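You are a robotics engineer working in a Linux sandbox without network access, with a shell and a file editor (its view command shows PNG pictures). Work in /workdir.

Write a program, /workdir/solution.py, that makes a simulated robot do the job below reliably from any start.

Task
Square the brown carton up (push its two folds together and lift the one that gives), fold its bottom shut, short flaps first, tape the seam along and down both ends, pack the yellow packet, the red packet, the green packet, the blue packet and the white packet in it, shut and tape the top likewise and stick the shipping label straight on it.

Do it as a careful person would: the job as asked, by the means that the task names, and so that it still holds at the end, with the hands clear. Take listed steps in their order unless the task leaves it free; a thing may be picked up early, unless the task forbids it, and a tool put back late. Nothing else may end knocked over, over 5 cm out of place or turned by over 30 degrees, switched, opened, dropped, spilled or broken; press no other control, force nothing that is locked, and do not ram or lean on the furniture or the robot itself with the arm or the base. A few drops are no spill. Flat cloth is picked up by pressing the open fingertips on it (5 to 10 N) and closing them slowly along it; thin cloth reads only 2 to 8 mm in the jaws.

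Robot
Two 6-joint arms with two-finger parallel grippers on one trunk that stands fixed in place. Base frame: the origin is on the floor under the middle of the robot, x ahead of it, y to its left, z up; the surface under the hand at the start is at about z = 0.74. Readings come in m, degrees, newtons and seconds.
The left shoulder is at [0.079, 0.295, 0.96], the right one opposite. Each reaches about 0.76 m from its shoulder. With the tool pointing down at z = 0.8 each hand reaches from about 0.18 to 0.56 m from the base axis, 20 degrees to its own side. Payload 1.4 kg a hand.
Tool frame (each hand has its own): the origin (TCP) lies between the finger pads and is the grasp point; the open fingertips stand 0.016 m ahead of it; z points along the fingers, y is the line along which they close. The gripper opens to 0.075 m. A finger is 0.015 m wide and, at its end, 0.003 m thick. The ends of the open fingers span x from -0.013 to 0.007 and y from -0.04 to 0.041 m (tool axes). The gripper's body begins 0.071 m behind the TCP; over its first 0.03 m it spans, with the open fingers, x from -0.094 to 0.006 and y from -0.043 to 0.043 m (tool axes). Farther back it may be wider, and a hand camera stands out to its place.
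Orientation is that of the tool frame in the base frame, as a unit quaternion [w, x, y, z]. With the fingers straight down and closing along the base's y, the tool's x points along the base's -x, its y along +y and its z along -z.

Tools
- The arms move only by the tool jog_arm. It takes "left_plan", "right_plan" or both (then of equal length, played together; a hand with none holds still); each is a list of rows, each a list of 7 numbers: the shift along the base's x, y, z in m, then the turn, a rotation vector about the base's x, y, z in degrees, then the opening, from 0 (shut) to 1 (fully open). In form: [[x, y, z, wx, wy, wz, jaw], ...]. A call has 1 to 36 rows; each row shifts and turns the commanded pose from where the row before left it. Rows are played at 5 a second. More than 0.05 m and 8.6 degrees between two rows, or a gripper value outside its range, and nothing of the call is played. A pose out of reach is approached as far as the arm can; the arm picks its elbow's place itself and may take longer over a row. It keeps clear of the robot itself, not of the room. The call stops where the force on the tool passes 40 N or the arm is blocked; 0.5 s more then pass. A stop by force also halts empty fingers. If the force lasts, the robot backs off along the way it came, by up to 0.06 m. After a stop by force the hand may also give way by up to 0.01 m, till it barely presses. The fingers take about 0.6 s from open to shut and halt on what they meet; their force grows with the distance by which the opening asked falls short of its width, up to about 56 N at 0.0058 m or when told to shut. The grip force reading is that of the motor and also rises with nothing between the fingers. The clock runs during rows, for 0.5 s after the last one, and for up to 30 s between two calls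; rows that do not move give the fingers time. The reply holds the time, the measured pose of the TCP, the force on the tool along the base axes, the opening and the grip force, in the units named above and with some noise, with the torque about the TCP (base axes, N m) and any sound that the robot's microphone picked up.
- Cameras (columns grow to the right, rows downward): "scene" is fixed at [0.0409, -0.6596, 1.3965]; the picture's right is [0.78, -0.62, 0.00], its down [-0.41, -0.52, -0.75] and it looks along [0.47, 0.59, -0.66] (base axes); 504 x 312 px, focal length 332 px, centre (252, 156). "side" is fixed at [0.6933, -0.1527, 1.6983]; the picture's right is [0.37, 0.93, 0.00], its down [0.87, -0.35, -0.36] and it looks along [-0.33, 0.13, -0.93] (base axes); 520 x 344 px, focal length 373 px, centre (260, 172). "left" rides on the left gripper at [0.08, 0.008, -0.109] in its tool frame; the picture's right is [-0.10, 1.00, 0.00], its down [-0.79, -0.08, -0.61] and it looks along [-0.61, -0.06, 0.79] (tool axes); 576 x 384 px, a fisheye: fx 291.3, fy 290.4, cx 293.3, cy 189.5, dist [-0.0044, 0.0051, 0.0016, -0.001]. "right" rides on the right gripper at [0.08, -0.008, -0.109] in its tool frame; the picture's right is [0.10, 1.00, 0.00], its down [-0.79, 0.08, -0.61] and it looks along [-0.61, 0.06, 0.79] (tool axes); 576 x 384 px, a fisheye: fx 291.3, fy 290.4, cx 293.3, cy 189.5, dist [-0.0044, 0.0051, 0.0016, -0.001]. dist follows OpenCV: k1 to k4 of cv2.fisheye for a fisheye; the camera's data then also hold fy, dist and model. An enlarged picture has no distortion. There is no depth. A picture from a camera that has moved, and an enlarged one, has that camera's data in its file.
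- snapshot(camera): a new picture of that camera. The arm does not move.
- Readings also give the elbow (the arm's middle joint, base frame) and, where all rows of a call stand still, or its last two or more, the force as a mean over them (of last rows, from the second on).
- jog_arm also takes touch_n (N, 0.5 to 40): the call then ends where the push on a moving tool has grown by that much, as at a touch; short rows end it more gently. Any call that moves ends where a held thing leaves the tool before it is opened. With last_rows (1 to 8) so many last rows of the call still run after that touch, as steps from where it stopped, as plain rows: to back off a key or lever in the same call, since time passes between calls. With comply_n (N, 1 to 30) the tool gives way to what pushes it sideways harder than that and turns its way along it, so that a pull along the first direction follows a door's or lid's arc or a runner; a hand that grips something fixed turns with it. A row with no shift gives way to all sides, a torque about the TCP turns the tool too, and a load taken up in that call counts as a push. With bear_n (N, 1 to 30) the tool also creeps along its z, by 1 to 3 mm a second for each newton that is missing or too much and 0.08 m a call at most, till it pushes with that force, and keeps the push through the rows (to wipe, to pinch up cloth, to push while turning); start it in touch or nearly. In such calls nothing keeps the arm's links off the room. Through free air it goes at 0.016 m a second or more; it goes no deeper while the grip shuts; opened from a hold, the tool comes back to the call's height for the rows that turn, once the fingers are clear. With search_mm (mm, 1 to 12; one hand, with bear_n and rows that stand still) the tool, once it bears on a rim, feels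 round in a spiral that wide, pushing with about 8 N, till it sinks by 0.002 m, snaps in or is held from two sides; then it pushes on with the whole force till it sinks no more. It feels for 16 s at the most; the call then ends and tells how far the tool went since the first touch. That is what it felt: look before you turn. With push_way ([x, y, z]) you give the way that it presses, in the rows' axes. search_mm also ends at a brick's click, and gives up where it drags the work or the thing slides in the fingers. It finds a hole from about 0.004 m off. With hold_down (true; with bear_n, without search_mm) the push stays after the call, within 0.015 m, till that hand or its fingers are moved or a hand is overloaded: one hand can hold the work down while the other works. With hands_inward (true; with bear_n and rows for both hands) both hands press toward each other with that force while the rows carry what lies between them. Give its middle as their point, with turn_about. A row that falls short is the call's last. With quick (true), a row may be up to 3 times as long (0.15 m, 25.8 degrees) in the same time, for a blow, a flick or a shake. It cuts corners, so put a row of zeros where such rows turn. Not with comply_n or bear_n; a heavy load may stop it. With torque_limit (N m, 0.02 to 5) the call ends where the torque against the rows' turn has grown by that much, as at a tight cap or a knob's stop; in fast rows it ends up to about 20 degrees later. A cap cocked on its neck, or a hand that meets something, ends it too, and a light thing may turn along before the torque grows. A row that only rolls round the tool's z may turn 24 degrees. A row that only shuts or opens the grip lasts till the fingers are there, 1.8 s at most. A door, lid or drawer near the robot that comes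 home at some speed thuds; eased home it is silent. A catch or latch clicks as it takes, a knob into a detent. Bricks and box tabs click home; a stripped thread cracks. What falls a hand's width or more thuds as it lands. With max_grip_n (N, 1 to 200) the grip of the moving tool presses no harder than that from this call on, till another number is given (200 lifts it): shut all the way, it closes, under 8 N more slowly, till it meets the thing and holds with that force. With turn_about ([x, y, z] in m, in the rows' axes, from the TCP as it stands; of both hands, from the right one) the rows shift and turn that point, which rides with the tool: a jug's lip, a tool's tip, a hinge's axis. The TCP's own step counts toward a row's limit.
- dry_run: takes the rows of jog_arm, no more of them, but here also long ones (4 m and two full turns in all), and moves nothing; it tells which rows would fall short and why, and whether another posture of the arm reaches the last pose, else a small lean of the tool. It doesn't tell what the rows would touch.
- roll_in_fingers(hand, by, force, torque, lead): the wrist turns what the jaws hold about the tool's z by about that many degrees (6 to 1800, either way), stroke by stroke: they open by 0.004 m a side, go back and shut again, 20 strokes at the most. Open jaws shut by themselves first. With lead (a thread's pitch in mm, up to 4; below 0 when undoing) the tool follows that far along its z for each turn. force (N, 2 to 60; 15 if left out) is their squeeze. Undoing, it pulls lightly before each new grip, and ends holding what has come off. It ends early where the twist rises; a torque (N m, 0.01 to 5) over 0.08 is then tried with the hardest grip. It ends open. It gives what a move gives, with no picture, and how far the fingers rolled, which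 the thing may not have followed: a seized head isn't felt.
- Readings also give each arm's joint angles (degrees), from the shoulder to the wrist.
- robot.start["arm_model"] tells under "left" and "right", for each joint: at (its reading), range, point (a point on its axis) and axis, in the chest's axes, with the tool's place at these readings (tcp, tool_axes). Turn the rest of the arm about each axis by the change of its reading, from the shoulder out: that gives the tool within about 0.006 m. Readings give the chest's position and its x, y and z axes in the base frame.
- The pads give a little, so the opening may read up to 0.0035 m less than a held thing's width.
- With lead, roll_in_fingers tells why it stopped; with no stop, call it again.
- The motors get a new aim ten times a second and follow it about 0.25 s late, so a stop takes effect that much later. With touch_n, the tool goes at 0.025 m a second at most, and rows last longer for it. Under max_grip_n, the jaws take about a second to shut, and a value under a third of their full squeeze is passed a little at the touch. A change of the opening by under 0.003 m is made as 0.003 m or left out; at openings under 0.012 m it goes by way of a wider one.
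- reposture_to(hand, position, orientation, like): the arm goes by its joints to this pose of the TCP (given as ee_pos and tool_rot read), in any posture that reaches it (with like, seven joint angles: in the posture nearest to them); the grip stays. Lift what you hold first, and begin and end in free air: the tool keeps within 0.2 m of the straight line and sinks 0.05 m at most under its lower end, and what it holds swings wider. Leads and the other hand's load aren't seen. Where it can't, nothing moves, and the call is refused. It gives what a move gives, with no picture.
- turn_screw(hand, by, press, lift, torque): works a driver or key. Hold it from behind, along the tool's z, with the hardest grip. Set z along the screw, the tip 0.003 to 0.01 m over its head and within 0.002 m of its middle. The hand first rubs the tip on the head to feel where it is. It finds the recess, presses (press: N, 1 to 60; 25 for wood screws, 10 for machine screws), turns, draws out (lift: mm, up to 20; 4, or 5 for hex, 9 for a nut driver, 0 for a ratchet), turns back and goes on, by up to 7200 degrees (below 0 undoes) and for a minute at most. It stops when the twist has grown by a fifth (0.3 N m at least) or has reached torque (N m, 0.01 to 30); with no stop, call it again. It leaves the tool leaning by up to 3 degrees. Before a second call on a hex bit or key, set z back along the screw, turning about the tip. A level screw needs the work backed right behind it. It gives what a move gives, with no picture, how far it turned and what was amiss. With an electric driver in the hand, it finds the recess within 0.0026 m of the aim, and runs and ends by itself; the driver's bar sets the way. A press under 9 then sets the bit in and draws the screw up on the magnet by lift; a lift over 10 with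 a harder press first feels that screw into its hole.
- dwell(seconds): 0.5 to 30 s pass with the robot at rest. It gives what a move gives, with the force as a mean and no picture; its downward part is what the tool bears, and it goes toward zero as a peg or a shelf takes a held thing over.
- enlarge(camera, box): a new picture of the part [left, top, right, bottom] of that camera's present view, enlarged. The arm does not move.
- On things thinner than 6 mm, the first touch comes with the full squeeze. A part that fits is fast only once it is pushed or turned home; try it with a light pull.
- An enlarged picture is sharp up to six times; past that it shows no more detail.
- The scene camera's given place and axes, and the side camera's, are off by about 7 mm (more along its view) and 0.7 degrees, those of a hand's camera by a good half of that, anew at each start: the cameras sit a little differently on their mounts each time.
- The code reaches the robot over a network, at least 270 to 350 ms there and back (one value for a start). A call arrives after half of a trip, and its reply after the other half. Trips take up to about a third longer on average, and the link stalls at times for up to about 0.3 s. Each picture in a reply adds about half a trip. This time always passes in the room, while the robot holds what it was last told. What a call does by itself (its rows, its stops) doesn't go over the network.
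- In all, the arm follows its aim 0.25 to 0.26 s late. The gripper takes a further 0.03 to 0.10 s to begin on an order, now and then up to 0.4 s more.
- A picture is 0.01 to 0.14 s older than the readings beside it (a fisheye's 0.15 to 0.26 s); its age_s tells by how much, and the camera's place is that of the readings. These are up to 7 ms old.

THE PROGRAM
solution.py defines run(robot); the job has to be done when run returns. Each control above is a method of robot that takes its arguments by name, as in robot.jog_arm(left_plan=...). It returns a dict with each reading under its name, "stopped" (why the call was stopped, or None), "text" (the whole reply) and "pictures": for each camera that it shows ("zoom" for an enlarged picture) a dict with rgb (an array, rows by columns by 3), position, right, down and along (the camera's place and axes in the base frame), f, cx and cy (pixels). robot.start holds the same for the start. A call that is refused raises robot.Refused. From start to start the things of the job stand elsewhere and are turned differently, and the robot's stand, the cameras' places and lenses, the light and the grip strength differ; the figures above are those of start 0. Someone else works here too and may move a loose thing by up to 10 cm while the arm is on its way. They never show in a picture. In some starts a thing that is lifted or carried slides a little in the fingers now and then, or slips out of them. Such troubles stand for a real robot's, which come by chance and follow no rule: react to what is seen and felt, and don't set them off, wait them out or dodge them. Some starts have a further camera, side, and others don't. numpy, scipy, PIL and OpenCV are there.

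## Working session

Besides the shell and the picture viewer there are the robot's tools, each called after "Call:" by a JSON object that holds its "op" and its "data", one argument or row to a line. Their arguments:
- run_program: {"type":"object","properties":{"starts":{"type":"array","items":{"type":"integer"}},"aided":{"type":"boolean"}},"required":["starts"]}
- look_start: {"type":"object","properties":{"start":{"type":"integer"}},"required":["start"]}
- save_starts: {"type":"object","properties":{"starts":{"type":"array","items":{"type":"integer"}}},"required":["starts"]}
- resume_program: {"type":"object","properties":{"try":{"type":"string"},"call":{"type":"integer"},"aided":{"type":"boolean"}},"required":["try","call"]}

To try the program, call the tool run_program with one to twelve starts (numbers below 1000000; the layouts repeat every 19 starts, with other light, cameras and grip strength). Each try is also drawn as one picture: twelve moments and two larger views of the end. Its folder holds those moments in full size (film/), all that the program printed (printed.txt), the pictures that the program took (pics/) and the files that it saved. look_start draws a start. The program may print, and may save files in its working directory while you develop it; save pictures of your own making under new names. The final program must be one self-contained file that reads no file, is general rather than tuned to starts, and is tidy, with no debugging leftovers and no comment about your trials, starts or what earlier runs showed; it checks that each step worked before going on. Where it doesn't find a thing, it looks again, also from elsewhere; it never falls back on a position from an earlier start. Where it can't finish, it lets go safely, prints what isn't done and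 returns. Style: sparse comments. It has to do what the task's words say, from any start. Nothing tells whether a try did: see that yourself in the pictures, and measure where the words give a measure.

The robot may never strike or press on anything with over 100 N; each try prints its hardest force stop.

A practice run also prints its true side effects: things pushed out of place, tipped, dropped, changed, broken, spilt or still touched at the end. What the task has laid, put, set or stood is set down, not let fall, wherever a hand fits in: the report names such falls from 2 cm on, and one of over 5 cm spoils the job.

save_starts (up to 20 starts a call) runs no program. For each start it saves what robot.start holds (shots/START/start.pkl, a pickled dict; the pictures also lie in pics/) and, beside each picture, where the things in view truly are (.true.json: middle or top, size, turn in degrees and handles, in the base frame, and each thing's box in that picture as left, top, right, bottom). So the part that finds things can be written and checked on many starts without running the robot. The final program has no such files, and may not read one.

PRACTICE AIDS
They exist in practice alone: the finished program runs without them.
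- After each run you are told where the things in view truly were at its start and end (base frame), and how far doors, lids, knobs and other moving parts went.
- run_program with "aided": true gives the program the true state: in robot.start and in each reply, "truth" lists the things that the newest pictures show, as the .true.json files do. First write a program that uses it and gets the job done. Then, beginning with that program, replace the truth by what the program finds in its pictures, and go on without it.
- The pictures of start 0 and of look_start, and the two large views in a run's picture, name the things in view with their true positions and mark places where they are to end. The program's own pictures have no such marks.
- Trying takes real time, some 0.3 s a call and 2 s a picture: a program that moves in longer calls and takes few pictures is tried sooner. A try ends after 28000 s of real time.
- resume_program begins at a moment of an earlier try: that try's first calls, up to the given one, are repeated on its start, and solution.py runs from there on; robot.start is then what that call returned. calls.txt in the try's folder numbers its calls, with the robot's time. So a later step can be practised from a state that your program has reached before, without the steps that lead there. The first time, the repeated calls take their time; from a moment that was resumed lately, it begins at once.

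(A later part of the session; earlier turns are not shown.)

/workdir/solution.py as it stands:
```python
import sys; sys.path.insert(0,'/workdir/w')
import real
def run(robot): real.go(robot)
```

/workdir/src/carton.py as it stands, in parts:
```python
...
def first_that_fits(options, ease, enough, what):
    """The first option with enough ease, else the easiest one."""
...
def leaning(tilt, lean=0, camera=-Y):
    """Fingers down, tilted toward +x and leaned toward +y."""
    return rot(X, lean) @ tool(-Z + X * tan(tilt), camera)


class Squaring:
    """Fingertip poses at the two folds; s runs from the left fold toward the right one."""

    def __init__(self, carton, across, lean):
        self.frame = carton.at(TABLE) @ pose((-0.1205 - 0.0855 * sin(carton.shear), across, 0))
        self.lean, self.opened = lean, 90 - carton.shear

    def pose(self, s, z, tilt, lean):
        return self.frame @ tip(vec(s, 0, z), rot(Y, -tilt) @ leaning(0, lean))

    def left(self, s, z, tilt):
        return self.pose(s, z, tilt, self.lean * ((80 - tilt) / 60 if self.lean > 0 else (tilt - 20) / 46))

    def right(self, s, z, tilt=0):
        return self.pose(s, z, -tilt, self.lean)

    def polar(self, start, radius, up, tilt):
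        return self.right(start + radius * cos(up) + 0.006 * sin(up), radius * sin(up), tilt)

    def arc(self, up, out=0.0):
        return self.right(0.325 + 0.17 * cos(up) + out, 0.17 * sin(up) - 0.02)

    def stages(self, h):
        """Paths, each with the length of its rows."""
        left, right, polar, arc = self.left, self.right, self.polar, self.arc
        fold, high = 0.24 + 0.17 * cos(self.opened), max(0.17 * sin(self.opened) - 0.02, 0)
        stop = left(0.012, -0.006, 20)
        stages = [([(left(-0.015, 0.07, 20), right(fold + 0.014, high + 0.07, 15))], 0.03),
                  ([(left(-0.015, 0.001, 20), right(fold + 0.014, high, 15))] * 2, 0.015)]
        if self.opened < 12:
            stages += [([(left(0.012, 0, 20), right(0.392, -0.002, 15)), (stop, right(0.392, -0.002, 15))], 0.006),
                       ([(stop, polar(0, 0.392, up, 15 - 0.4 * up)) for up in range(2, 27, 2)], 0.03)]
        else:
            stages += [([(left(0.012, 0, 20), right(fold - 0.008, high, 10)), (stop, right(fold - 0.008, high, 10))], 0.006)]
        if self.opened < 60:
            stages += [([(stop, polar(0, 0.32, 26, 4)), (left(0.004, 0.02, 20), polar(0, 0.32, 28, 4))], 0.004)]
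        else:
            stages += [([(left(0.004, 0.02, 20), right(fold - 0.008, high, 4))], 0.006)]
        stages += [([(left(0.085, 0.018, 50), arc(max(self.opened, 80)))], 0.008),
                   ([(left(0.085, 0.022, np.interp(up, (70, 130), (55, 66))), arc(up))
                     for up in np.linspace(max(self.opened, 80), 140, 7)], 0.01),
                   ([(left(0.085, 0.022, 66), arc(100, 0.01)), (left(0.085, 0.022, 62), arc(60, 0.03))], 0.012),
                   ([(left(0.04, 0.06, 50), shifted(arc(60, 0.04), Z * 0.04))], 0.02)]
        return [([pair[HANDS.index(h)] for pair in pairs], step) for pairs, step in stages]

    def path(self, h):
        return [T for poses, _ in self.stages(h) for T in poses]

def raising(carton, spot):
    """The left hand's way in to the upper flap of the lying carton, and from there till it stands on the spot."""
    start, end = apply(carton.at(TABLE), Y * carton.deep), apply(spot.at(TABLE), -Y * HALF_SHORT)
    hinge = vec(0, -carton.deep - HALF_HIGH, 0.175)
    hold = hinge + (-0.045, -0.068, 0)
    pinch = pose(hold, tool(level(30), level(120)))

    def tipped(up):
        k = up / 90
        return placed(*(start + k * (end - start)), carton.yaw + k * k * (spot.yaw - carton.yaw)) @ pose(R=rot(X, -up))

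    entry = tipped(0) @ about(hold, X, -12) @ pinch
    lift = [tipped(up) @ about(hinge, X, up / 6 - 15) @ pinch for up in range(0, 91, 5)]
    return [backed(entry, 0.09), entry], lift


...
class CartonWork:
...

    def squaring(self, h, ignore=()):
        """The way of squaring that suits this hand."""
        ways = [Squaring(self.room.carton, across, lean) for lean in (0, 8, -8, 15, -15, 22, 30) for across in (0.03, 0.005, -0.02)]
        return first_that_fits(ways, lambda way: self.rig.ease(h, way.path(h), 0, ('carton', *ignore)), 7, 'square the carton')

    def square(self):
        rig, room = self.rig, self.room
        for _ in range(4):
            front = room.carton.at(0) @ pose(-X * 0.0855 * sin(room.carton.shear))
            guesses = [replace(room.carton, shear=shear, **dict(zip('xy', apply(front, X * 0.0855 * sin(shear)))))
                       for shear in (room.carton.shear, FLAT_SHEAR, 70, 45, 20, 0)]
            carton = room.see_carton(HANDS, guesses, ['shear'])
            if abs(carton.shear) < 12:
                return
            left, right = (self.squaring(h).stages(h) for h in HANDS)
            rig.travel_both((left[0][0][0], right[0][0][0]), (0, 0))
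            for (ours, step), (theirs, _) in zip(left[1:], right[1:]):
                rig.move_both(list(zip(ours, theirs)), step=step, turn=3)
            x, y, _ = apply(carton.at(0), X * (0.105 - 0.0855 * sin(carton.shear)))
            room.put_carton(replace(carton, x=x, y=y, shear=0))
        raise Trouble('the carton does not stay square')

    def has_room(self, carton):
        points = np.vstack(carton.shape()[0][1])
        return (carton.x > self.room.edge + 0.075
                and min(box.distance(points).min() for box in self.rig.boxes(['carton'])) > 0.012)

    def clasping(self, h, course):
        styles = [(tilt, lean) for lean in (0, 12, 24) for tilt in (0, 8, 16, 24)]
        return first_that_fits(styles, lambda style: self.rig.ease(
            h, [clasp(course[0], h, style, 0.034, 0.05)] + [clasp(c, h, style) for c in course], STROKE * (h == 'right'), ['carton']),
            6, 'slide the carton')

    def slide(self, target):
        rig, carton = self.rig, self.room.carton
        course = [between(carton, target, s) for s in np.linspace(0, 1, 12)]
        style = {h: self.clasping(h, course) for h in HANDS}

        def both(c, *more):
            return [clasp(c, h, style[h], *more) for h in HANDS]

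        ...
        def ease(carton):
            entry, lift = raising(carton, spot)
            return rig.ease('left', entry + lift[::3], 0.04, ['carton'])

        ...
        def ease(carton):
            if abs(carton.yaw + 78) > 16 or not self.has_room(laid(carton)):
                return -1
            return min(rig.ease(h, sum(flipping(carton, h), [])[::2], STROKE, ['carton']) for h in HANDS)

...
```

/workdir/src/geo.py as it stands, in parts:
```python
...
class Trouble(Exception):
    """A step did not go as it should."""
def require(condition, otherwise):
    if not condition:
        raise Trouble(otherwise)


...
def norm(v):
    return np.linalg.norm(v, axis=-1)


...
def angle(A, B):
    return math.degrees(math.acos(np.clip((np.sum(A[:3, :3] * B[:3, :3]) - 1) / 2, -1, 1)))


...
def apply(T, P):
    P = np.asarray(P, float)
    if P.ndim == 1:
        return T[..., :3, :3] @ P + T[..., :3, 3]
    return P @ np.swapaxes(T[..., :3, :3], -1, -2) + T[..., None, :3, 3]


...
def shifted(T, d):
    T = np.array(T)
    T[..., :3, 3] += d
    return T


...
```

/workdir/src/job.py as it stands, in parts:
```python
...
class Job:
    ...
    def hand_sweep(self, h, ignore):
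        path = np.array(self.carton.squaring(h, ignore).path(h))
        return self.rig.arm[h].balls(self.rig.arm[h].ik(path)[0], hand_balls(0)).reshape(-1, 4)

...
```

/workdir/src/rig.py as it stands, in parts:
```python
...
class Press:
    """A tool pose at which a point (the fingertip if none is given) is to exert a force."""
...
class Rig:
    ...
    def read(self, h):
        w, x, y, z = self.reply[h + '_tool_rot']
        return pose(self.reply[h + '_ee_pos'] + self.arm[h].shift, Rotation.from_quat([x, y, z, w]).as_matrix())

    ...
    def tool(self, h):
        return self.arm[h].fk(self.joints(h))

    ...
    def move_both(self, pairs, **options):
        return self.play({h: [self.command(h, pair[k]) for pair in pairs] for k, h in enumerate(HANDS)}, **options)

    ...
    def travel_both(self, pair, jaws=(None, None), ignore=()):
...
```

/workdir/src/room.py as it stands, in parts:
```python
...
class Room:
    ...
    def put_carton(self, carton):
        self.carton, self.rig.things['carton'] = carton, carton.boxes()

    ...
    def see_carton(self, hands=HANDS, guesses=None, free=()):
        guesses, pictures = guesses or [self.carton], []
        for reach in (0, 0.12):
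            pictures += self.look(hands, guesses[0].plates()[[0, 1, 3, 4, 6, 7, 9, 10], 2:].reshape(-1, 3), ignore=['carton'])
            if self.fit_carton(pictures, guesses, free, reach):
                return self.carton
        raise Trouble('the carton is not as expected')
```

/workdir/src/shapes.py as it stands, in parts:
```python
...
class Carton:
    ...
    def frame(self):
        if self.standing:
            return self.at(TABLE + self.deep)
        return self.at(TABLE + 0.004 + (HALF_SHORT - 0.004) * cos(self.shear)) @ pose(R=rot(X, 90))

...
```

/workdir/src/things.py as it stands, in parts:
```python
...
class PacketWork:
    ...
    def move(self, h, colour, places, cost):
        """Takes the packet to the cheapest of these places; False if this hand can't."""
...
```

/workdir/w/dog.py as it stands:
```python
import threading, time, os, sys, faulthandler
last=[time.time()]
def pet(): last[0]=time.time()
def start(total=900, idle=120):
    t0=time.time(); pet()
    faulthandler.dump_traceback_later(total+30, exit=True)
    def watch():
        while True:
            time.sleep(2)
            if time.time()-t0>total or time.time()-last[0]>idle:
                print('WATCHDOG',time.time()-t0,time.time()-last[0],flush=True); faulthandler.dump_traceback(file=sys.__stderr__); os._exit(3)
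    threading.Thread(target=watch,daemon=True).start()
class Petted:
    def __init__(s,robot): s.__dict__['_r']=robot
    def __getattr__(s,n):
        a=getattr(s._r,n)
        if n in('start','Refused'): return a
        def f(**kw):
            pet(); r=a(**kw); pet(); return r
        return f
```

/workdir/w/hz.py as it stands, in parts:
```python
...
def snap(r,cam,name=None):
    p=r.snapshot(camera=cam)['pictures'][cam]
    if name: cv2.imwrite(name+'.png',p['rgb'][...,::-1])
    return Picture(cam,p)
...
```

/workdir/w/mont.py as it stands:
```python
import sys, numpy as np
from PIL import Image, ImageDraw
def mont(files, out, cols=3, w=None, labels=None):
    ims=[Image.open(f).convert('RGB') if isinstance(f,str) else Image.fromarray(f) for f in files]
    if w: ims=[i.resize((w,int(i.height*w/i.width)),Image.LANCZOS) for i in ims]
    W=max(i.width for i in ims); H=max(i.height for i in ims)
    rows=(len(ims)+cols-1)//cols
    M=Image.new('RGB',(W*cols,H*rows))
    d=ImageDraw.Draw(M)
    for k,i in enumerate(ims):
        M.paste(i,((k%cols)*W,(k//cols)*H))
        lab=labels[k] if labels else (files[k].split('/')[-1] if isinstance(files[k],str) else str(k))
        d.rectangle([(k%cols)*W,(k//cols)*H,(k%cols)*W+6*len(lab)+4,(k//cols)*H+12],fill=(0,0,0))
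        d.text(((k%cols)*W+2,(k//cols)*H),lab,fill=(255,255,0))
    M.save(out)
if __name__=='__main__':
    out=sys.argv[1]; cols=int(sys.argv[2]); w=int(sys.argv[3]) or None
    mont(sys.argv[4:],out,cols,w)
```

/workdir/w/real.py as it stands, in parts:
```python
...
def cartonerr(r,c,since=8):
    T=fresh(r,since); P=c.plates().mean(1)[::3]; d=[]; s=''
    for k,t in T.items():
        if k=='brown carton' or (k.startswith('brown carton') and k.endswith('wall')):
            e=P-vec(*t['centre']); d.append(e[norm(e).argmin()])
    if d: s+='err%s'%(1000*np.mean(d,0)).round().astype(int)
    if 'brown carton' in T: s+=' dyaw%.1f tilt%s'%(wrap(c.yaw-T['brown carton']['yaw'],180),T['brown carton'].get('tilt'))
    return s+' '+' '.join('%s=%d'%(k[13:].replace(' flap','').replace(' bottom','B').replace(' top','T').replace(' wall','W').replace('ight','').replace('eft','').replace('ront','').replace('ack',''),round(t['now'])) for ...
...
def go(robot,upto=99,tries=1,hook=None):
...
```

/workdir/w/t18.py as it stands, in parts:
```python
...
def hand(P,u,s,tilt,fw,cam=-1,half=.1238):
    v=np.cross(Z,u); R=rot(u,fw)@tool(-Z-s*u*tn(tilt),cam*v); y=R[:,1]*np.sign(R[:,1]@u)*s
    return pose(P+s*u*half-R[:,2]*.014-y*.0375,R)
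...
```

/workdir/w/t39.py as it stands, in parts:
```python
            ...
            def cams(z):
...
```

```bash
cd /workdir/runs; for d in $(ls | tail -4); do echo "#### $d"; cat $d/log.txt | cut -c1-220; done
```

```text
#### 067_start0
  #38 see gun True [ 0.344 -0.473] err[ 4 -1  0] dyaw0.5
  #38 see label True [0.577 0.195] err[-5  1  0] dyaw0.5
  #38 see green True [0.423 0.13 ] err[-1  0  0] dyaw1.0
  #38 see blue True [0.407 0.246] err[-1  0  0] dyaw-0.1
  #38 see red True [0.225 0.165] err[-2 -1  0] dyaw0.3
  #38 see yellow True [0.328 0.107] err[ 0 -1  0] dyaw1.3
  #38 see white True [0.555 0.033] err[-3  0  0] dyaw0.4
  #38 fit True q0.90 (0.378 -0.185 -88 sh87 L e0 n0 f0) err[ 0 -1  1] dyaw0.8 tilt0 bW=178 cpu0.1
   edge 0.164 right -0.604 wood 0.300 leaflet [ 0.76 -0.14] agree [ 87  50  58  75 116  62  49  92  84  54  65  69  49 109  96  86  45  46]
== step 1 laying the tape gun ready call 41 t118
  #43 see gun True [ 0.341 -0.474] err[ 1 -2  0] dyaw0.8
== step 2 making room call 55 t139
  #58 see white True [0.559 0.035] err[1 2 0] dyaw0.6
== step 3 squaring the carton call 68 t169
  #72 fit True q0.87 (0.379 -0.185 -88 sh86 L e0 n0 f0) err[ 0 -1  1] dyaw1.0 tilt0 bW=178 cpu0.1
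  #86 fit True q0.84 (0.380 -0.218 -87 sh19 L e0 n0 f0) err[ 3 -1  0] dyaw-0.2 tilt0 bW=110 lW=70 cpu0.1
  #99 fit True q0.85 (0.373 -0.307 -94 sh16 L e0 n0 f0) err[ 3 -1  0] dyaw0.7 tilt0 bW=107 lW=73 rW=73 cpu0.2
  #112 fit True q0.82 (0.377 -0.379 -94 sh-3 L e0 n0 f0) err[ 5 -5 -1] dyaw0.4 tilt0 bW=88 lW=92 rW=92 cpu0.2
   now (0.377 -0.379 -94 sh-3 L e0 n0 f0) err[ 5 -5 -1] dyaw0.4 tilt0 bW=88 lW=92 rW=92
== step 4 standing it up call 115 t285
  #127 fit True q0.74 (0.495 -0.171 6 sh0 S e0 n0 f0) err[ 6  4 -1] dyaw5.5 tilt90 bB=-9 bW=82 lW=98 cpu0.2
   now (0.495 -0.171 6 sh0 S e0 n0 f0) err[ 6  4 -1] dyaw5.5 tilt90 bB=-9 bW=82 lW=98
== step 5 folding the bottom call 130 t328
!! TROUBLE folding the bottom : there is no room to slide the carton ['fold:59', 'place_for:189', 'slide:168', 'clasping:161', 'first_that_fits:14', 'require:26'] call 130
   t328 l p[ 0.237 -0.037  1.068] e[-1. -2.  3.] er1.2 F[ 0.5 -0.9 -1.5] o0.0750 g0 q[ 83   7  91  59 127 -54]
   t328 r p[ 0.378 -0.316  1.094] e[-2. -2. -4.] er0.9 F[ 2.8 -4.   1.7] o0.0748 g0 q[-32   1 100  81  40  89]
   now (0.495 -0.171 6 sh0 S e0 n0 f0) err[ 6  4 -1] dyaw5.5 tilt90 bB=-9 bW=82 lW=98
STOPPED at step 5
#### 067_start1
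  #38 see gun True [ 0.369 -0.416] err[1 1 0] dyaw-0.2
  #38 see label True [0.548 0.217] err[-2  2  0] dyaw0.4
  #38 see green True [0.289 0.175] err[-2  1  0] dyaw0.2
  #38 see blue True [0.45 0.35] err[-3  4  0] dyaw0.1
  #38 see red True [0.238 0.341] err[-2  4  0] dyaw0.6
  #38 see yellow True [0.34  0.305] err[-1  3  0] dyaw0.8
  #38 see white True [0.538 0.056] err[-2  1  0] dyaw0.2
  #38 fit True q0.88 (0.354 -0.115 -90 sh87 L e0 n0 f0) err[-1  0  1] dyaw-0.1 tilt0 bW=178 cpu0.1
   edge 0.164 right -0.548 wood 0.352 leaflet [ 0.71 -0.15] agree [67 58 67 73 87 60 49 67 52 15 37 46 19 65 20 64 31 41]
== step 1 laying the tape gun ready call 41 t117
  #43 see gun True [ 0.369 -0.417] err[1 0 0] dyaw0.2
== step 2 making room call 55 t138
== step 3 squaring the carton call 58 t140
   >> 147s ["right hand out of reach, approached as far as the arm can: row 10 (row 10: the arm would meet the robot's body; short by 0.007 m and 2.0 degrees)"]
!! TROUBLE squaring the carton : right hand out of reach, approached as far as the arm can: row 10 (row 10: the arm would meet the robot's body; short by 0.007 m and 2.0 degrees) ['square:143', 'see_carton:187', 'look:83
   t147 l p[0.338 0.107 0.988] e[-5.  4. -1.] er0.9 F[-5.7 -0.7 -0.8] o0.0750 g0 q[ 9 27 94 72 31  6]
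   t147 r p[ 0.209 -0.3    0.924] e[0. 0. 0.] er0.0 F[ 0.4 -2.9  0.3] o0.0749 g0 q[-39  -2 133  74  54 -25]
   now (0.354 -0.115 -90 sh87 L e0 n0 f0) err[-1  0  1] dyaw-0.1 tilt0 bW=178
STOPPED at step 3
#### 067_start2
  #38 see gun True [ 0.42  -0.464] err[2 3 0] dyaw0.2
  #38 see label True [0.599 0.168] err[-1  3  0] dyaw0.4
  #38 see green True [0.454 0.088] err[2 4 0] dyaw-0.6
  #38 see blue True [0.479 0.252] err[2 3 0] dyaw0.7
  #38 see red True [0.312 0.279] err[2 4 0] dyaw-0.9
  #38 see yellow True [0.307 0.134] err[2 4 0] dyaw0.4
  #38 see white True [ 0.592 -0.061] err[-2  4  0] dyaw0.3
  #38 fit True q0.87 (0.404 -0.162 -90 sh87 L e0 n0 f0) err[-1  3  1] dyaw-0.1 tilt0 bW=178 cpu0.1
   edge 0.216 right -0.596 wood 0.304 leaflet [ 0.76 -0.2 ] agree [ 12  71  89  81 111  66  73  12   8  20  79  66  10  62  75  54  63  72]
== step 1 laying the tape gun ready call 41 t117
  #43 see gun True [ 0.416 -0.464] err[-2  3  0] dyaw0.1
== step 2 making room call 55 t138
  #58 see green True [0.45 0.09] err[-2  6  0] dyaw-0.1
  #68 see white True [ 0.613 -0.076] err[ 19 -11   0] dyaw-2.0
!! TROUBLE making room : the white packet has moved ['make_room:49', 'clear_away:113', 'move:92', 'pick:63', 'require:26'] call 68
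   t168 l p[0.274 0.468 0.999] e[ 4. -2. -1.] er0.7 F[ 2.5  1.8 -0.9] o0.0725 g0 q[-32   7  94  79  89 -32]
   t168 r p[ 0.589 -0.083  0.845] e[-1. -2.  2.] er1.0 F[-12.8  -3.2  -0.7] o0.0747 g0 q[ 19  67  32  67  64 -61]
STOPPED at step 2
#### 067_start3
  #38 see gun True [ 0.469 -0.571] err[ 1 -4  0] dyaw-0.0
  #38 see label True [0.647 0.062] err[-3 -3  0] dyaw0.6
  #38 see green True [ 0.419 -0.002] err[ 1 -1  0] dyaw-0.7
  #38 see blue True [0.511 0.06 ] err[ 0 -2  0] dyaw0.3
  #38 see red True [0.329 0.141] err[0 0 0] dyaw0.5
  #38 see yellow True [0.308 0.02 ] err[ 0 -1  0] dyaw0.4
  #38 see white True [ 0.647 -0.169] err[-1 -2  0] dyaw1.8
  #38 fit True q0.89 (0.455 -0.268 -90 sh87 L e0 n0 f0) err[ 0 -3  1] dyaw-0.2 tilt0 bW=178 cpu0.1
   edge 0.264 right -0.700 wood 0.200 leaflet [ 0.76 -0.8 ] agree [21 59 58 46 96 58 69 11  7 18 67 60 39 91 65 83 22 20]
== step 1 laying the tape gun ready call 41 t115
  #43 see gun True [ 0.469 -0.569] err[ 1 -2  0] dyaw0.3
== step 2 making room call 55 t137
  #58 see yellow True [0.31  0.018] err[ 2 -3  0] dyaw0.6
  #67 see green True [ 0.417 -0.003] err[-1 -2  0] dyaw-1.2
  #77 see white True [ 0.648 -0.172] err[ 0 -5  0] dyaw2.0
  #87 see white True [ 0.376 -0.125] err[-2 -5 -9] dyaw-1.6 tilt2
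== step 3 squaring the carton call 97 t234
  #101 fit True q0.88 (0.455 -0.271 -90 sh89 L e0 n0 f0) err[ 0 -5 -2] dyaw-0.4 tilt0 bW=178 cpu0.1
!! TROUBLE squaring the carton : stopped in row 8 (left hand): the force on the tool passed its limit at 40 N (the readings are from after the stop); the commanded pose is now the measured one ['square:149', 'move_both:1
   t266 l p[ 0.424 -0.036  0.757] e[0. 0. 0.] er0.0 F[1.7 3.4 3.4] o0.0000 g0 q[34 64 61 46 72 37]
   t266 r p[ 0.465 -0.42   0.907] e[0. 0. 0.] er0.0 F[ 5.9 -4.2 -0.3] o0.0000 g10 q[-13  36  75  59  94 -14]
   now (0.455 -0.271 -90 sh89 L e0 n0 f0) err[  0 -33 -88] bW=178 lW=2 rW=2
STOPPED at step 3
```

```bash
cd /workdir/runs; python3 ../w/mont.py ../w/a.png 1 1100 067_start3/step_trouble*.jpg 067_start0/step_4.jpg 067_start0/fit127.jpg; sed -n 96,112p 067_start3/calls.txt | cut -c1-200; grep -n "def square" -A28 ../w/dev0.py; ls 009_start0 008_start0; cat 009_start0/printed.txt | cut -c1-150 | head -70
```

```text
96 232.8 s snapshot
97 234.2 s dwell
98 237.5 s jog_arm
99 237.8 s snapshot
100 242.7 s jog_arm
101 243.0 s snapshot
102 245.9 s jog_arm
103 250.0 s jog_arm
104 252.0 s jog_arm
105 254.5 s jog_arm
106 258.0 s jog_arm
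107 263.8 s jog_arm
108 266.2 s jog_arm
109 266.5 s snapshot
110 267.0 s snapshot
111 267.5 s snapshot
112 267.9 s snapshot
008_start0:
a0.png
a1.png
a2.png
a3.png
a4.png
a5.png
calls.txt
film
film.png
log.txt
pics
printed.txt
solution.py

009_start0:
a0.png
a1.png
a2.png
a3.png
a4.png
a5.png
calls.txt
film
film.png
log.txt
pics
printed.txt
solution.py
```

View /workdir/w/a.png

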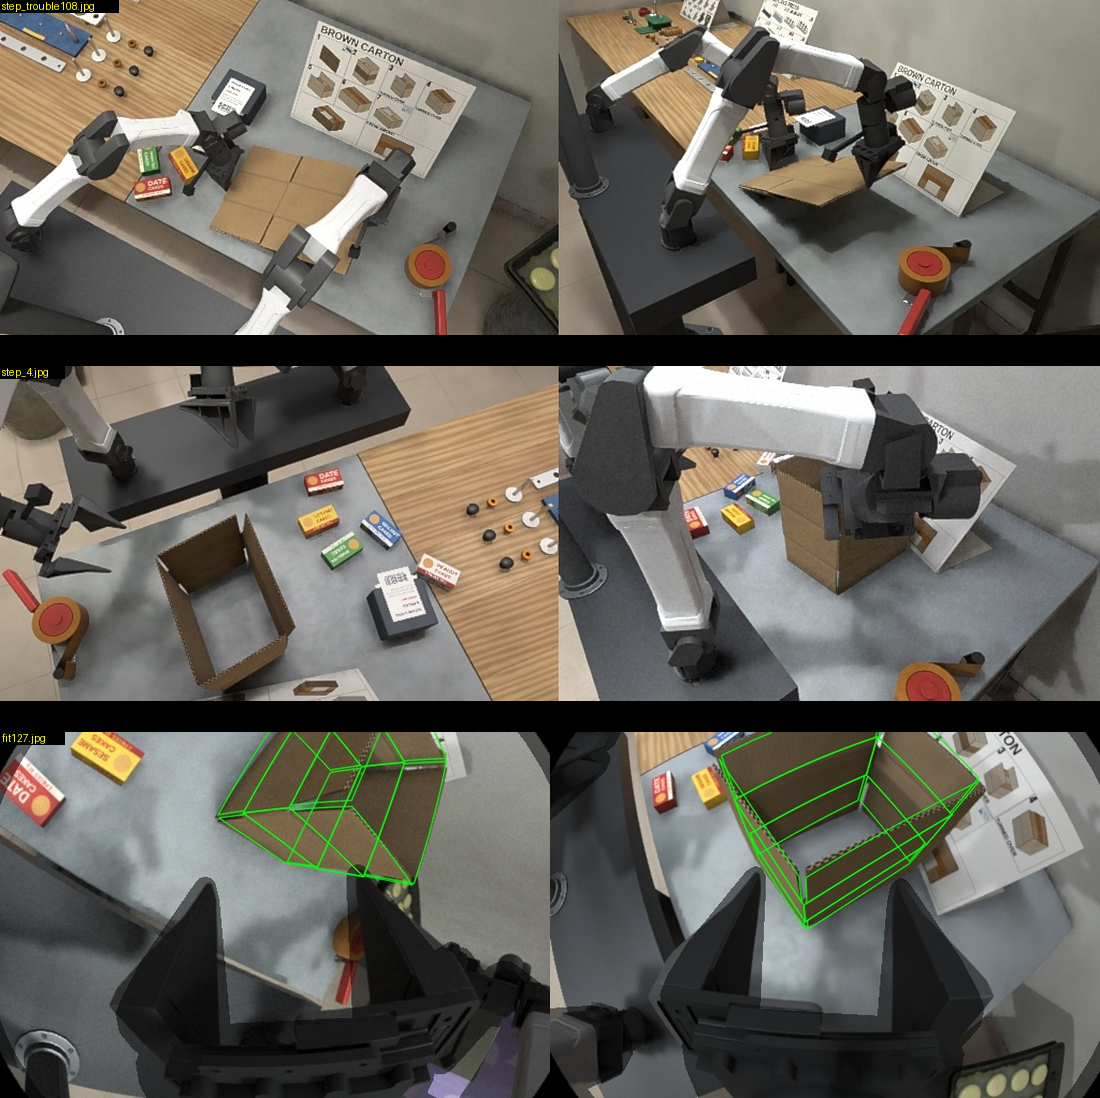

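```bash
cd /workdir/runs; cat 009_start0/log.txt | cut -c1-140 | head -50; cat 009_start0/solution.py | head -40
```

```text
t6 l p[0.405 0.041 0.759] e[-1.  2.  2.] er0.9 F[-1.3  1.6  2.7] o0.0000 g41 q[28 48 92 30 73 30]
t6 r p[ 0.423 -0.405  0.759] e[3. 2. 4.] er0.3 F[-1.2 -0.7  3.1] o0.0000 g41 q[-19  50  85  49  77 -24]
t8 l p[0.406 0.019 0.758] e[-1.  7.  1.] er1.5 F[-4.9  8.6  5.7] o0.0000 g41 q[30 50 87 31 74 32]
t8 r p[ 0.42  -0.394  0.755] e[  1. -17.   2.] er4.3 F[ 4.4 -9.9  8. ] o0.0000 g41 q[-16  48  90  45  81 -22]
t9 l p[0.405 0.02  0.756] e[-1.  7.  6.] er1.4 F[-3.8  7.2 12.9] o0.0000 g41 q[30 51 87 32 74 32]
t9 r p[ 0.42  -0.394  0.755] e[  1. -17.   1.] er4.4 F[ 4.6 -8.1  6.9] o0.0000 g41 q[-16  48  90  45  81 -22]
t12 l p[0.405 0.02  0.756] e[-1.  8.  6.] er1.2 F[-1.   6.5 13.3] o0.0000 g41 q[30 51 87 32 74 32]
t12 r p[ 0.425 -0.354  0.924] e[  7. -18.  -4.] er5.1 F[ 1.  -7.6 -0.2] o0.0000 g41 q[ -6  30  79  69  91 -13]
   carton [0.379, -0.093, 0.791] yaw -89.0 tilt 24 {'back B': 0.0, 'back T': 0.0, 'back wall': 178.0, 'front B': 0.1, 'front T': -0.0, 'left
t16 r p[ 0.422 -0.353  0.924] e[  4. -27.   1.] er7.0 F[  0.  -10.7   1.4] o0.0000 g41 q[ -5  30  79  69  94 -12]
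   carton [0.379, -0.092, 0.791] yaw -89.0 tilt 24 {'back T': 0.0, 'back wall': 178.0, 'front T': -0.0, 'left B': 0.0, 'left T': 0.0, 'left 
t18 r p[ 0.422 -0.353  0.92 ] e[  5. -37.   1.] er9.8 F[  7.6 -14.2   5.4] o0.0000 g40 q[ -4  30  81  68  97 -11]
   carton [0.379, -0.093, 0.789] yaw -89.0 tilt 23 {'back T': 0.0, 'back wall': 178.0, 'front T': -0.0, 'left B': 0.0, 'left T': 0.0, 'left 
t21 r p[ 0.422 -0.353  0.917] e[  5. -45.   3.] er12.3 F[  7.8 -18.6   7. ] o0.0000 g41 q[ -3  30  82  67  99 -10]
   carton [0.379, -0.093, 0.789] yaw -89.0 tilt 23 {'back T': 0.0, 'back wall': 178.0, 'front T': -0.0, 'left B': 0.0, 'left T': 0.0, 'left 
t23 r p[ 0.421 -0.314  0.91 ] e[  4. -16.   0.] er4.6 F[ 2.5 -3.2  3.2] o0.0000 g41 q[-1 30 83 66 92 -6]
   carton [0.379, -0.104, 0.747] yaw -89.0 tilt 2 {'back T': 0.0, 'back wall': 120.6, 'front T': -0.0, 'left B': 0.0, 'left T': 0.0, 'left w
t26 r p[ 0.419 -0.298  0.907] e[ 2. -8.  2.] er2.4 F[ 1.2 -3.6  3.6] o0.0000 g42 q[ 1 30 83 66 90 -4]
   carton [0.378, -0.103, 0.742] yaw -90.0 tilt 0 {'back T': 0.0, 'back wall': 114.2, 'front T': -0.0, 'left B': 0.0, 'left T': 0.0, 'left w
t29 r p[ 0.416 -0.28   0.898] e[-1. -8.  2.] er2.3 F[ 0.6 -3.2  5.6] o0.0000 g42 q[ 3 30 85 64 89 -2]
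   carton [0.376, -0.103, 0.743] yaw -91.0 tilt 0 {'back T': 0.0, 'back wall': 106.5, 'front T': 0.0, 'left B': 0.0, 'left T': 0.0, 'left wa
STOP stopped in row 7 (left hand): the force on the tool passed its limit at 44 N (the readings are from after the stop); the commanded pose
   >> ['stops so far: 1, the hardest at 44 N', 'stopped in row 7 (left hand): the force on the tool passed its limit at 44 N (the readings a
t32 l p[0.405 0.014 0.758] e[0. 0. 0.] er0.0 F[-2.8  3.4  4.3] o0.0000 g0 q[30 51 87 30 72 33]
t32 r p[ 0.42  -0.299  0.907] e[0. 0. 0.] er0.0 F[ 3.7 -1.5  2.1] o0.0000 g41 q[ 1 30 83 66 90 -4]
   carton [0.378, -0.111, 0.748] yaw -89.0 tilt 3 {'back T': 0.0, 'back wall': 113.6, 'front T': 0.0, 'left B': 0.0, 'left T': 0.0, 'left wa
STOP stopped in row 7 (left hand): the force on the tool passed its limit at 46 N (the readings are from after the stop); the commanded pose
   >> ['stops so far: 2, the hardest at 46 N', 'stopped in row 7 (left hand): the force on the tool passed its limit at 46 N (the readings a
t36 l p[0.404 0.015 0.758] e[0. 0. 0.] er0.0 F[-3.   7.8  7. ] o0.0000 g0 q[28 50 92 25 66 33]
t36 r p[ 0.42  -0.298  0.91 ] e[0. 0. 0.] er0.0 F[ 4.5 -1.4  1.1] o0.0000 g42 q[ 1 30 83 66 90 -4]
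   carton [0.378, -0.111, 0.749] yaw -89.0 tilt 3 {'back T': 0.0, 'back wall': 114.1, 'front T': 0.0, 'left B': 0.0, 'left T': 0.0, 'left wa
   >> ['stops so far: 2, the hardest at 46 N']
t40 r p[ 0.421 -0.394  0.93 ] e[ 1.  2. -0.] er1.2 F[-8.7  2.4 -2.2] o0.0000 g42 q[-12  31  76  71  91 -16]
   carton [0.378, -0.111, 0.742] yaw -88.0 tilt 0 {'back wall': 161.3, 'front B': 1.0, 'front T': 0.2, 'left B': 0.0, 'left T': -0.0, 'left 
STOP stopped in row 8 (left hand): the force on the tool passed its limit at 44 N (the readings are from after the stop); the commanded pose
   >> ['stops so far: 3, the hardest at 46 N', 'stopped in row 8 (left hand): the force on the tool passed its limit at 44 N (the readings a
t44 l p[0.404 0.016 0.758] e[0. 0. 0.] er0.0 F[3.1 7.  6.2] o0.0000 g0 q[27 50 93 22 63 33]
t44 r p[ 0.415 -0.351  0.923] e[0. 0. 0.] er0.0 F[-5.8  0.6 -1.8] o0.0000 g41 q[ -6  30  80  71  91 -11]
   carton [0.378, -0.111, 0.742] yaw -88.0 tilt 0 {'back T': 0.0, 'back wall': 161.3, 'front T': 0.2, 'left B': 0.0, 'left T': -0.0, 'left w
   >> ['stops so far: 3, the hardest at 46 N']
t46 r p[ 0.421 -0.362  0.936] e[ 3.  1. -1.] er0.7 F[-7.8  1.7 -2.1] o0.0000 g41 q[ -8  30  76  72  91 -12]
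   carton [0.378, -0.111, 0.742] yaw -88.0 tilt 0 {'back T': 0.0, 'back wall': 161.3, 'front B': 1.0, 'front T': 0.2, 'left B': 0.0, 'left T
STOP stopped in row 8 (left hand): the force on the tool passed its limit at 47 N (the readings are from after the stop); the commanded pose
   >> ['stops so far: 4, the hardest at 47 N', 'stopped in row 8 (left hand): the force on the tool passed its limit at 47 N (the readings a
t50 l p[0.404 0.016 0.758] e[0. 0. 0.] er0.0 F[0.3 7.1 7. ] o0.0000 g1 q[26 50 94 20 61 34]
t50 r p[ 0.417 -0.322  0.927] e[0. 0. 0.] er0.0 F[-3.2  0.  -3.1] o0.0000 g41 q[-2 30 79 72 91 -7]
   carton [0.378, -0.111, 0.742] yaw -88.0 tilt 0 {'back T': 0.0, 'back wall': 161.3, 'front T': 0.2, 'left B': 0.0, 'left T': -0.0, 'left w
   >> ['stops so far: 4, the hardest at 47 N']
t53 r p[ 0.42  -0.339  0.937] e[ 2. -0. -2.] er0.3 F[ 1.   0.6 -4.1] o0.0000 g42 q[-5 30 77 73 91 -9]
   carton [0.378, -0.111, 0.742] yaw -88.0 tilt 0 {'back T': 0.0, 'back wall': 161.3, 'front T': 0.2, 'left B': 0.0, 'left T': -0.0, 'left w
import sys; sys.path.insert(0,'/workdir/w')
from dev0 import *
def run(robot):
    sys.stdout=open('log.txt','w',buffering=1)
    b=Bot(robot,400)
    u=level(-89); v=np.cross(Z,u); c=vec(.377,-.099,.74)
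    Lf=c-u*.12+v*.03
    RR=lambda a:rot(v,a)@tool(-Z,-v)
    L=lambda s,a=20,z=.0:fix(b,'left',tip(Lf+u*s+Z*z,RR(-a)))
    R=lambda s,z,a:fix(b,'right',tip(Lf+u*s+Z*z+v*.005,RR(a)))
    pol=lambda s0,d,be,a:R(s0+d*math.cos(math.radians(be))+.006*math.sin(math.radians(be)),d*math.sin(math.radians(be)),a)
    b.go2(L(-.015,z=.12),R(.422,.12,15),jaw={'left':0,'right':0},show=False)
    b.go2(L(-.015,z=.001),R(.422,0,15),hold=2)
    b.go2(L(.012),R(.392,-.002,15),step=.006); b.go2(L(.012,z=-.006),R(.392,-.002,15))
    B=np.arange(2,27,2)
    b.go2([L(.012,z=-.006)]*len(B),[pol(0,.392,x,15-x*.4) for x in B]); b.carton(); b.zoomat('side',c+Z*.08+u*.05,.22,'a0')
    for d in (.38,.37,.36,.35,.34,.32):
        b.go('right',pol(0,d,26,4),step=.004,hold=2); b.carton(('side',))
    b.zoomat('side',c+Z*.08+u*.05,.22,'a1')
    b.go2(L(.09,40),pol(.08,.31,33,0),step=.008); b.carton(); b.zoomat('side',c+Z*.08+u*.05,.22,'a2')
    for k,(d,be) in enumerate(((.285,35.5),(.26,39),(.24,41.5))):
        b.go2(L(.09,52),pol(.08,d,be,0),step=.008); b.carton()
        if k==2:b.zoomat('side',c+Z*.08+u*.05,.22,'a3')
        b.go('right',pol(.08,d+.09,be-8,0),step=.008); b.carton()
    b.zoomat('side',c+Z*.08+u*.05,.22,'a4')
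    robot.dwell(seconds=15); b.carton();b.zoomat('scene',c+Z*.08,.25,'a5')
```

```bash
cd /workdir; python3 - <<'E'
s=open('src/carton.py').read()
a=s.index("class Squaring:"); b=s.index("def raising(")
s=s[:a]+'''class Squaring:
    """One hand's poses at its fold of the lying carton; s runs from the left fold toward the right one."""

    def __init__(self, h, carton, across, lean):
        self.frame = carton.at(TABLE) @ pose((-0.1205 - 0.0855 * sin(carton.shear), across, 0))
        self.left, self.lean, self.opened = h == 'left', lean, 90 - carton.shear
        self.slide = 0.085 * sin(max(carton.shear, 0)) ** 2

    def pose(self, s, z, tilt):
        lean = self.lean * (min(1, (80 - tilt) / 60) if self.lean > 0 else max(0, tilt - 20) / 46)
        return self.frame @ tip(vec(s, 0, z), rot(Y, -tilt) @ leaning(0, lean))

    def beside(self, out, z):
        if self.left:
            return self.pose(-out, z, 10)
        return self.pose(0.241 + 0.17 * cos(self.opened) + out, z + max(0.17 * sin(self.opened) - 0.02, 0), -10)

    def pushing(self, up, force, down=0):
        way = self.frame[:3, 0] * cos(up) + Z * sin(up)
        if self.left:
            return Press(self.pose(0, 0, 10), self.frame[:3, 0] * force - Z * down)
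        return Press(self.pose(0.41 * cos(up) + 0.006 * sin(up), 0.41 * sin(up), -10 - 0.2 * up), -way * force)

    def bending(self, up, out=0.0):
        if self.left:
            return self.pose(self.slide * min(1, up / 80), 0.02, np.interp(up, (0, 80, 130), (20, 55, 66)))
        return self.pose(self.slide * min(1, up / 80) + 0.24 + 0.17 * cos(up) + out, max(0.17 * sin(min(up, 140)) - 0.02, 0.01), 0)

    def leaving(self):
        if self.left:
            return [self.bending(130), self.bending(110), self.pose(self.slide - 0.045, 0.06, 50)]
        return [self.bending(100, 0.01), self.bending(60, 0.03), shifted(self.bending(60, 0.04), Z * 0.04)]

    def path(self):
        lifting = [self.pushing(up, 0).T for up in (0, 13, 26) if self.opened < 8]
        return [self.beside(0.015, 0.07), self.beside(0.015, 0), *lifting, *map(self.bending, (80, 100, 120, 140)), *self.leaving()]


'''+s[b:]
a=s.index("    def squaring("); b=s.index("    def has_room")
s=s[:a]+'''    def squaring(self, h, ignore=()):
        """The way of squaring that suits this hand."""
        ways = [Squaring(h, self.room.carton, across, lean) for lean in (0, 8, -8, 15, -15, 22, 30) for across in (0.03, 0.005, -0.02)]
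        return first_that_fits(ways, lambda way: self.rig.ease(h, way.path(), 0, ('carton', *ignore)), 7, 'square the carton')

    def fingertips(self):
        """From the left fingertip to the right one: along the carton and up."""
        left, right = (apply(self.rig.tool(h), FINGERTIP) for h in HANDS)
        return ((right - left) @ self.room.carton.at(0)[:3, :3])[::2]

    def break_open(self, ways):
        """Pushes the folds of the flat carton together, lifts the right one and pushes on till it gives."""
        rig = self.rig
        rig.move_both([[way.beside(0.015, -0.005) for way in ways]], step=0.004, hold=1)
        for h, way in zip(HANDS, ways):
            way.frame[2, 3] = apply(rig.tool(h), FINGERTIP)[2]
            require(way.frame[2, 3] < TABLE + 0.0075, 'a fingertip came down on the carton')
        rig.move_both([[way.beside(0.015, 0.003) for way in ways], [way.beside(0, 0.002) for way in ways]], step=0.006)
        rig.move_both([[way.pushing(0, 10, down) for way in ways] for down in (0, 5)], step=0.006, turn=3)
        rig.move_both([[way.pushing(up, 10, 5) for way in ways] for up in range(2, 27, 2)])
        for force in range(14, 36, 3):
            rig.move_both([[way.pushing(26, force, 5) for way in ways]], step=0.004, hold=1)
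            if norm(self.fingertips()) < 0.39:
                return
        raise Trouble('the carton does not give')

    def square(self):
        rig, room = self.rig, self.room
        for _ in range(4):
            front = room.carton.at(0) @ pose(-X * 0.0855 * sin(room.carton.shear))
            guesses = [replace(room.carton, shear=shear, **dict(zip('xy', apply(front, X * 0.0855 * sin(shear)))))
                       for shear in (room.carton.shear, FLAT_SHEAR, 70, 45, 20, 0)]
            carton = room.see_carton(HANDS, guesses, ['shear'])
            if abs(carton.shear) < 12:
                return
            ways = [self.squaring(h) for h in HANDS]
            rig.travel_both([way.beside(0.015, 0.07) for way in ways], (0, 0))
            rig.move_both([[way.beside(0.015, 0.012) for way in ways]], step=0.015)
            if carton.shear > 82:
                self.break_open(ways)
            else:
                rig.move_both([[way.bending(up) for way in ways] for up in np.arange(ways[0].opened, 80, 10)], step=0.008)
            rig.move_both([[way.bending(80) for way in ways]], step=0.008)
            rig.move_both([[way.bending(up) for way in ways] for up in range(90, 141, 10)], step=0.01, hold=1)
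            for more in np.arange(0.012, 0.08, 0.012):
                along, up = self.fingertips()
                if along + up < 0.258:
                    break
                rig.move('right', ways[1].bending(140, -more), step=0.006, hold=1)
            rig.move_both(list(zip(*(way.leaving() for way in ways))), step=0.012)
            x, y, _ = apply(ways[0].frame, X * (ways[0].slide + 0.14) - Y * 0.03)
            room.put_carton(replace(carton, x=x, y=y, shear=0))
        raise Trouble('the carton does not stay square')

'''+s[b:]
open('src/carton.py','w').write(s)
s=open('src/job.py').read()
s=s.replace(".path(h))",".path())")
open('src/job.py','w').write(s)
E
cat >> w/real.py <<'E'
def chatty(r,J,truth=True):
    p=J.rig.play
    def play(paths,*a,**k):
        try: return p(paths,*a,**k)
        finally:
            s=''
            for h in paths:
                T=J.rig.tool(h); e=(J.rig.read(h)-J.rig.sent[h])[:3,3]*1000
                s+=' %s%s e%s %.0f° F%s'%(h[0],apply(T,FINGERTIP).round(3),e.round().astype(int),angle(J.rig.read(h),J.rig.sent[h]),J.rig.force(h).round().astype(int))
            if truth and (len(paths)>1 or truth>1): snap(r,r.cams[0]); s+=' '+' '.join(x for x in cartonerr(r,J.room.carton,.1).split() if '=' in x or 'tilt' in x)
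            print('    #%d'%r.n,s)
    J.rig.play=play
E
cat > solution.py <<'E'
import sys; sys.path.insert(0,'/workdir/w')
import real
def run(robot): real.go(robot,3,hook=real.chatty)
E
```

```text
(no output)
```

Call:
{"op": "resume_program", "data": {
  "try": "067_start3",
  "call": 97,
  "aided": true
}}

```text
start 3: the program ran to its end; ended at 278 s after 30 calls; force stops 1, the hardest at 40 N; side effects: ct carton right is still touched; ct carton left is still touched; picture: runs/068_start3/film.png
truly, at the start (base frame, m): brown carton middle [0.455, -0.18, 0.742], turned -90.0 degrees; yellow packet middle [0.308, 0.021, 0.757], turned -112.0 degrees; brown carton inside top [0.41, -0.18, 0.828], turned -90.0 degrees; red packet middle [0.329, 0.141, 0.757], turned -51.0 degrees; green packet middle [0.418, -0.001, 0.757], turned 178.0 degrees; blue packet middle [0.511, 0.062, 0.757], turned -84.0 degrees; white packet middle [0.648, -0.167, 0.757], turned -111.0 degrees; shipping label middle [0.65, 0.065, 0.815], turned -90.0 degrees; brown carton left bottom flap middle [0.365, -0.145, 0.749], turned to 0.0 degrees (shut 90.0, open 0.0); brown carton front bottom flap middle [0.361, -0.18, 0.742], turned to 0.0 degrees (shut 90.0, open 0.0); brown carton left wall middle [0.455, -0.145, 0.749], turned to 2.0 degrees (shut 90.0, open 0.0); brown carton back bottom flap middle [0.361, -0.35, 0.752], turned to 0.0 degrees (shut 90.0, open 0.0); brown carton left top flap middle [0.545, -0.145, 0.749], turned to 0.0 degrees (shut 90.0, open 0.0); brown carton right bottom flap middle [0.365, -0.385, 0.745], turned to -0.0 degrees (shut 90.0, open 0.0); brown carton back wall middle [0.455, -0.35, 0.752], turned to 178.0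 degrees (shut 90.0, open 0.0); brown carton front top flap middle [0.549, -0.18, 0.742], turned to 0.0 degrees (shut 90.0, open 0.0)
truly, at the end (base frame, m): yellow packet middle [0.429, 0.103, 0.757], turned -120.0 degrees; brown carton inside top [0.421, -0.138, 0.871], turned -88.0 degrees; red packet middle [0.329, 0.141, 0.757], turned -51.0 degrees; green packet middle [0.403, 0.203, 0.757], turned -140.0 degrees; blue packet middle [0.511, 0.062, 0.757], turned -84.0 degrees; white packet middle [0.522, 0.175, 0.757], turned -1.0 degrees; shipping label middle [0.65, 0.065, 0.815], turned -90.0 degrees; brown carton left wall middle [0.467, -0.137, 0.785], turned to 2.0 degrees (shut 90.0, open 0.0); brown carton right wall middle [0.476, -0.357, 0.881], turned to 2.0 degrees (shut 90.0, open 0.0); brown carton left bottom flap middle [0.377, -0.142, 0.783], turned to 0.3 degrees (shut 90.0, open 0.0); brown carton right bottom flap middle [0.386, -0.361, 0.88], turned to -0.0 degrees (shut 90.0, open 0.0); brown carton back wall middle [0.474, -0.322, 0.873], turned to 178.0 degrees (shut 90.0, open 0.0); brown carton left top flap middle [0.557, -0.133, 0.786], turned to 0.0 degrees (shut 90.0, open 0.0); brown carton front bottom flap middle [0.375, -0.177, 0.791], turned to 0.1 degrees (shut 90.0, open 0.0); brown carton back bottom flap middle [0.381, -0.327, 0.871], turned to 0.0 degrees (shut 90.0, open 0.0); brown carton right top flap middle [0.566, -0.353, 0.883], turned to -0.0 degrees (shut 90.0, open 0.0)
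truly, parts that move: brown carton left bottom flap turns from 90 (shut) to 0 (open) degrees: 0 at the start, 0 to 0.3 on the way, 0.3 at the end; brown carton front bottom flap turns from 90 (shut) to 0 (open) degrees: 0 at the start, 0 to 0.1 on the way, 0.1 at the end; brown carton left wall turns from 90 (shut) to 0 (open) degrees: 2 at the start, 2 to 2 on the way, 2 at the end; brown carton back bottom flap turns from 90 (shut) to 0 (open) degrees: 0 at the start, 0 to 0 on the way, 0 at the end; brown carton left top flap turns from 90 (shut) to 0 (open) degrees: 0 at the start, 0 to 0 on the way, 0 at the end; brown carton right bottom flap turns from 90 (shut) to 0 (open) degrees: -0 at the start, -0 to -0 on the way, -0 at the end; brown carton back wall turns from 90 (shut) to 0 (open) degrees: 178 at the start, 178 to 178 on the way, 178 at the end; brown carton front top flap turns from 90 (shut) to 0 (open) degrees: 0 at the start, 0 to 0 on the way, -0 at the end
```

```bash
cd $(/workdir/last); cut -c1-200 log.txt
```

```text
    #98  l[ 0.381 -0.145  0.952] e[ 3  0 -5] 1° F[-1  2 -3]
    #100  r[ 0.295 -0.397  0.978] e[-2  2 -1] 1° F[ 1 -3  1]
  #101 fit True q0.88 (0.455 -0.269 -91 sh88 L e0 n0 f0) err[-1 -3  0] dyaw-0.5 tilt0 bW=178 cpu0.1
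    #102  l[ 0.462 -0.048  0.812] e[0 0 2] 1° F[-11   7   1]
    #103  r[ 0.435 -0.482  0.812] e[1 7 3] 2° F[-5  3  1]
    #105  l[ 0.462 -0.047  0.755] e[0 2 3] 1° F[-2  1  2] r[ 0.433 -0.487  0.756] e[-1  2  4] 1° F[0 1 2] bW=178
    #107  l[ 0.46  -0.048  0.74 ] e[-2  0  5] 1° F[ 8 -5  7] r[ 0.433 -0.488  0.74 ] e[-1  1  5] 1° F[ 2 -1  6] bW=178
    #109  l[ 0.464 -0.062  0.744] e[2 1 2] 1° F[-11  10   2] r[ 0.431 -0.475  0.741] e[-3 -1  0] 1° F[ 7 -5 -1] bW=178
    #111  l[ 0.443 -0.065  0.741] e[-5 39 -4] 9° F[8 7 9] r[ 0.441 -0.468  0.74 ] e[  7 -40  -4] 10° F[ -5 -10   4] bW=178
    #113  l[ 0.443 -0.065  0.741] e[-5 40 -4] 9° F[8 7 9] r[ 0.439 -0.431  0.913] e[  4 -33  -9] 9° F[  1 -11   0] bW=178
    #115  l[ 0.442 -0.067  0.741] e[  0  55 -10] 13° F[15  8  9] r[ 0.441 -0.428  0.916] e[  6 -44  -9] 12° F[ -4 -13   5] bW=178
    #117  l[ 0.441 -0.069  0.742] e[  4  67 -15] 16° F[18 11  6] r[ 0.444 -0.426  0.915] e[  9 -53 -12] 15° F[  0 -21   8] bW=178
    #119  l[ 0.44  -0.07   0.742] e[  8  78 -21] 19° F[-3 33  5] r[ 0.449 -0.425  0.915] e[ 15 -62 -14] 18° F[ -4 -22  10] bW=178
    #121  l[ 0.439 -0.072  0.743] e[ 12  88 -26] 22° F[ 0 35  6] r[ 0.452 -0.425  0.913] e[ 18 -72 -19] 21° F[  1 -28  12] bW=178
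    #123  l[ 0.443 -0.064  0.742] e[0 0 0] 0° F[5 2 2] r[ 0.455 -0.435  0.912] e[0 0 0] 0° F[ 2 -6  2] bW=178
!! TROUBLE squaring the carton : stopped in row 5 (left hand): the force on the tool passed its limit at 40 N (the readings are from after the stop); the commanded pose is now the measured one ['squar
   t276 l p[ 0.441 -0.063  0.758] e[0. 0. 0.] er0.0 F[5.4 1.5 2.1] o0.0000 g0 q[41 72 41 57 90 38]
   t276 r p[ 0.452 -0.438  0.928] e[0. 0. 0.] er0.0 F[ 2.  -5.9  1.6] o0.0000 g0 q[-22  39  65  71  75 -26]
   now (0.455 -0.269 -91 sh88 L e0 n0 f0) err[-17 -13 -98] bW=178
STOPPED at step 3
```

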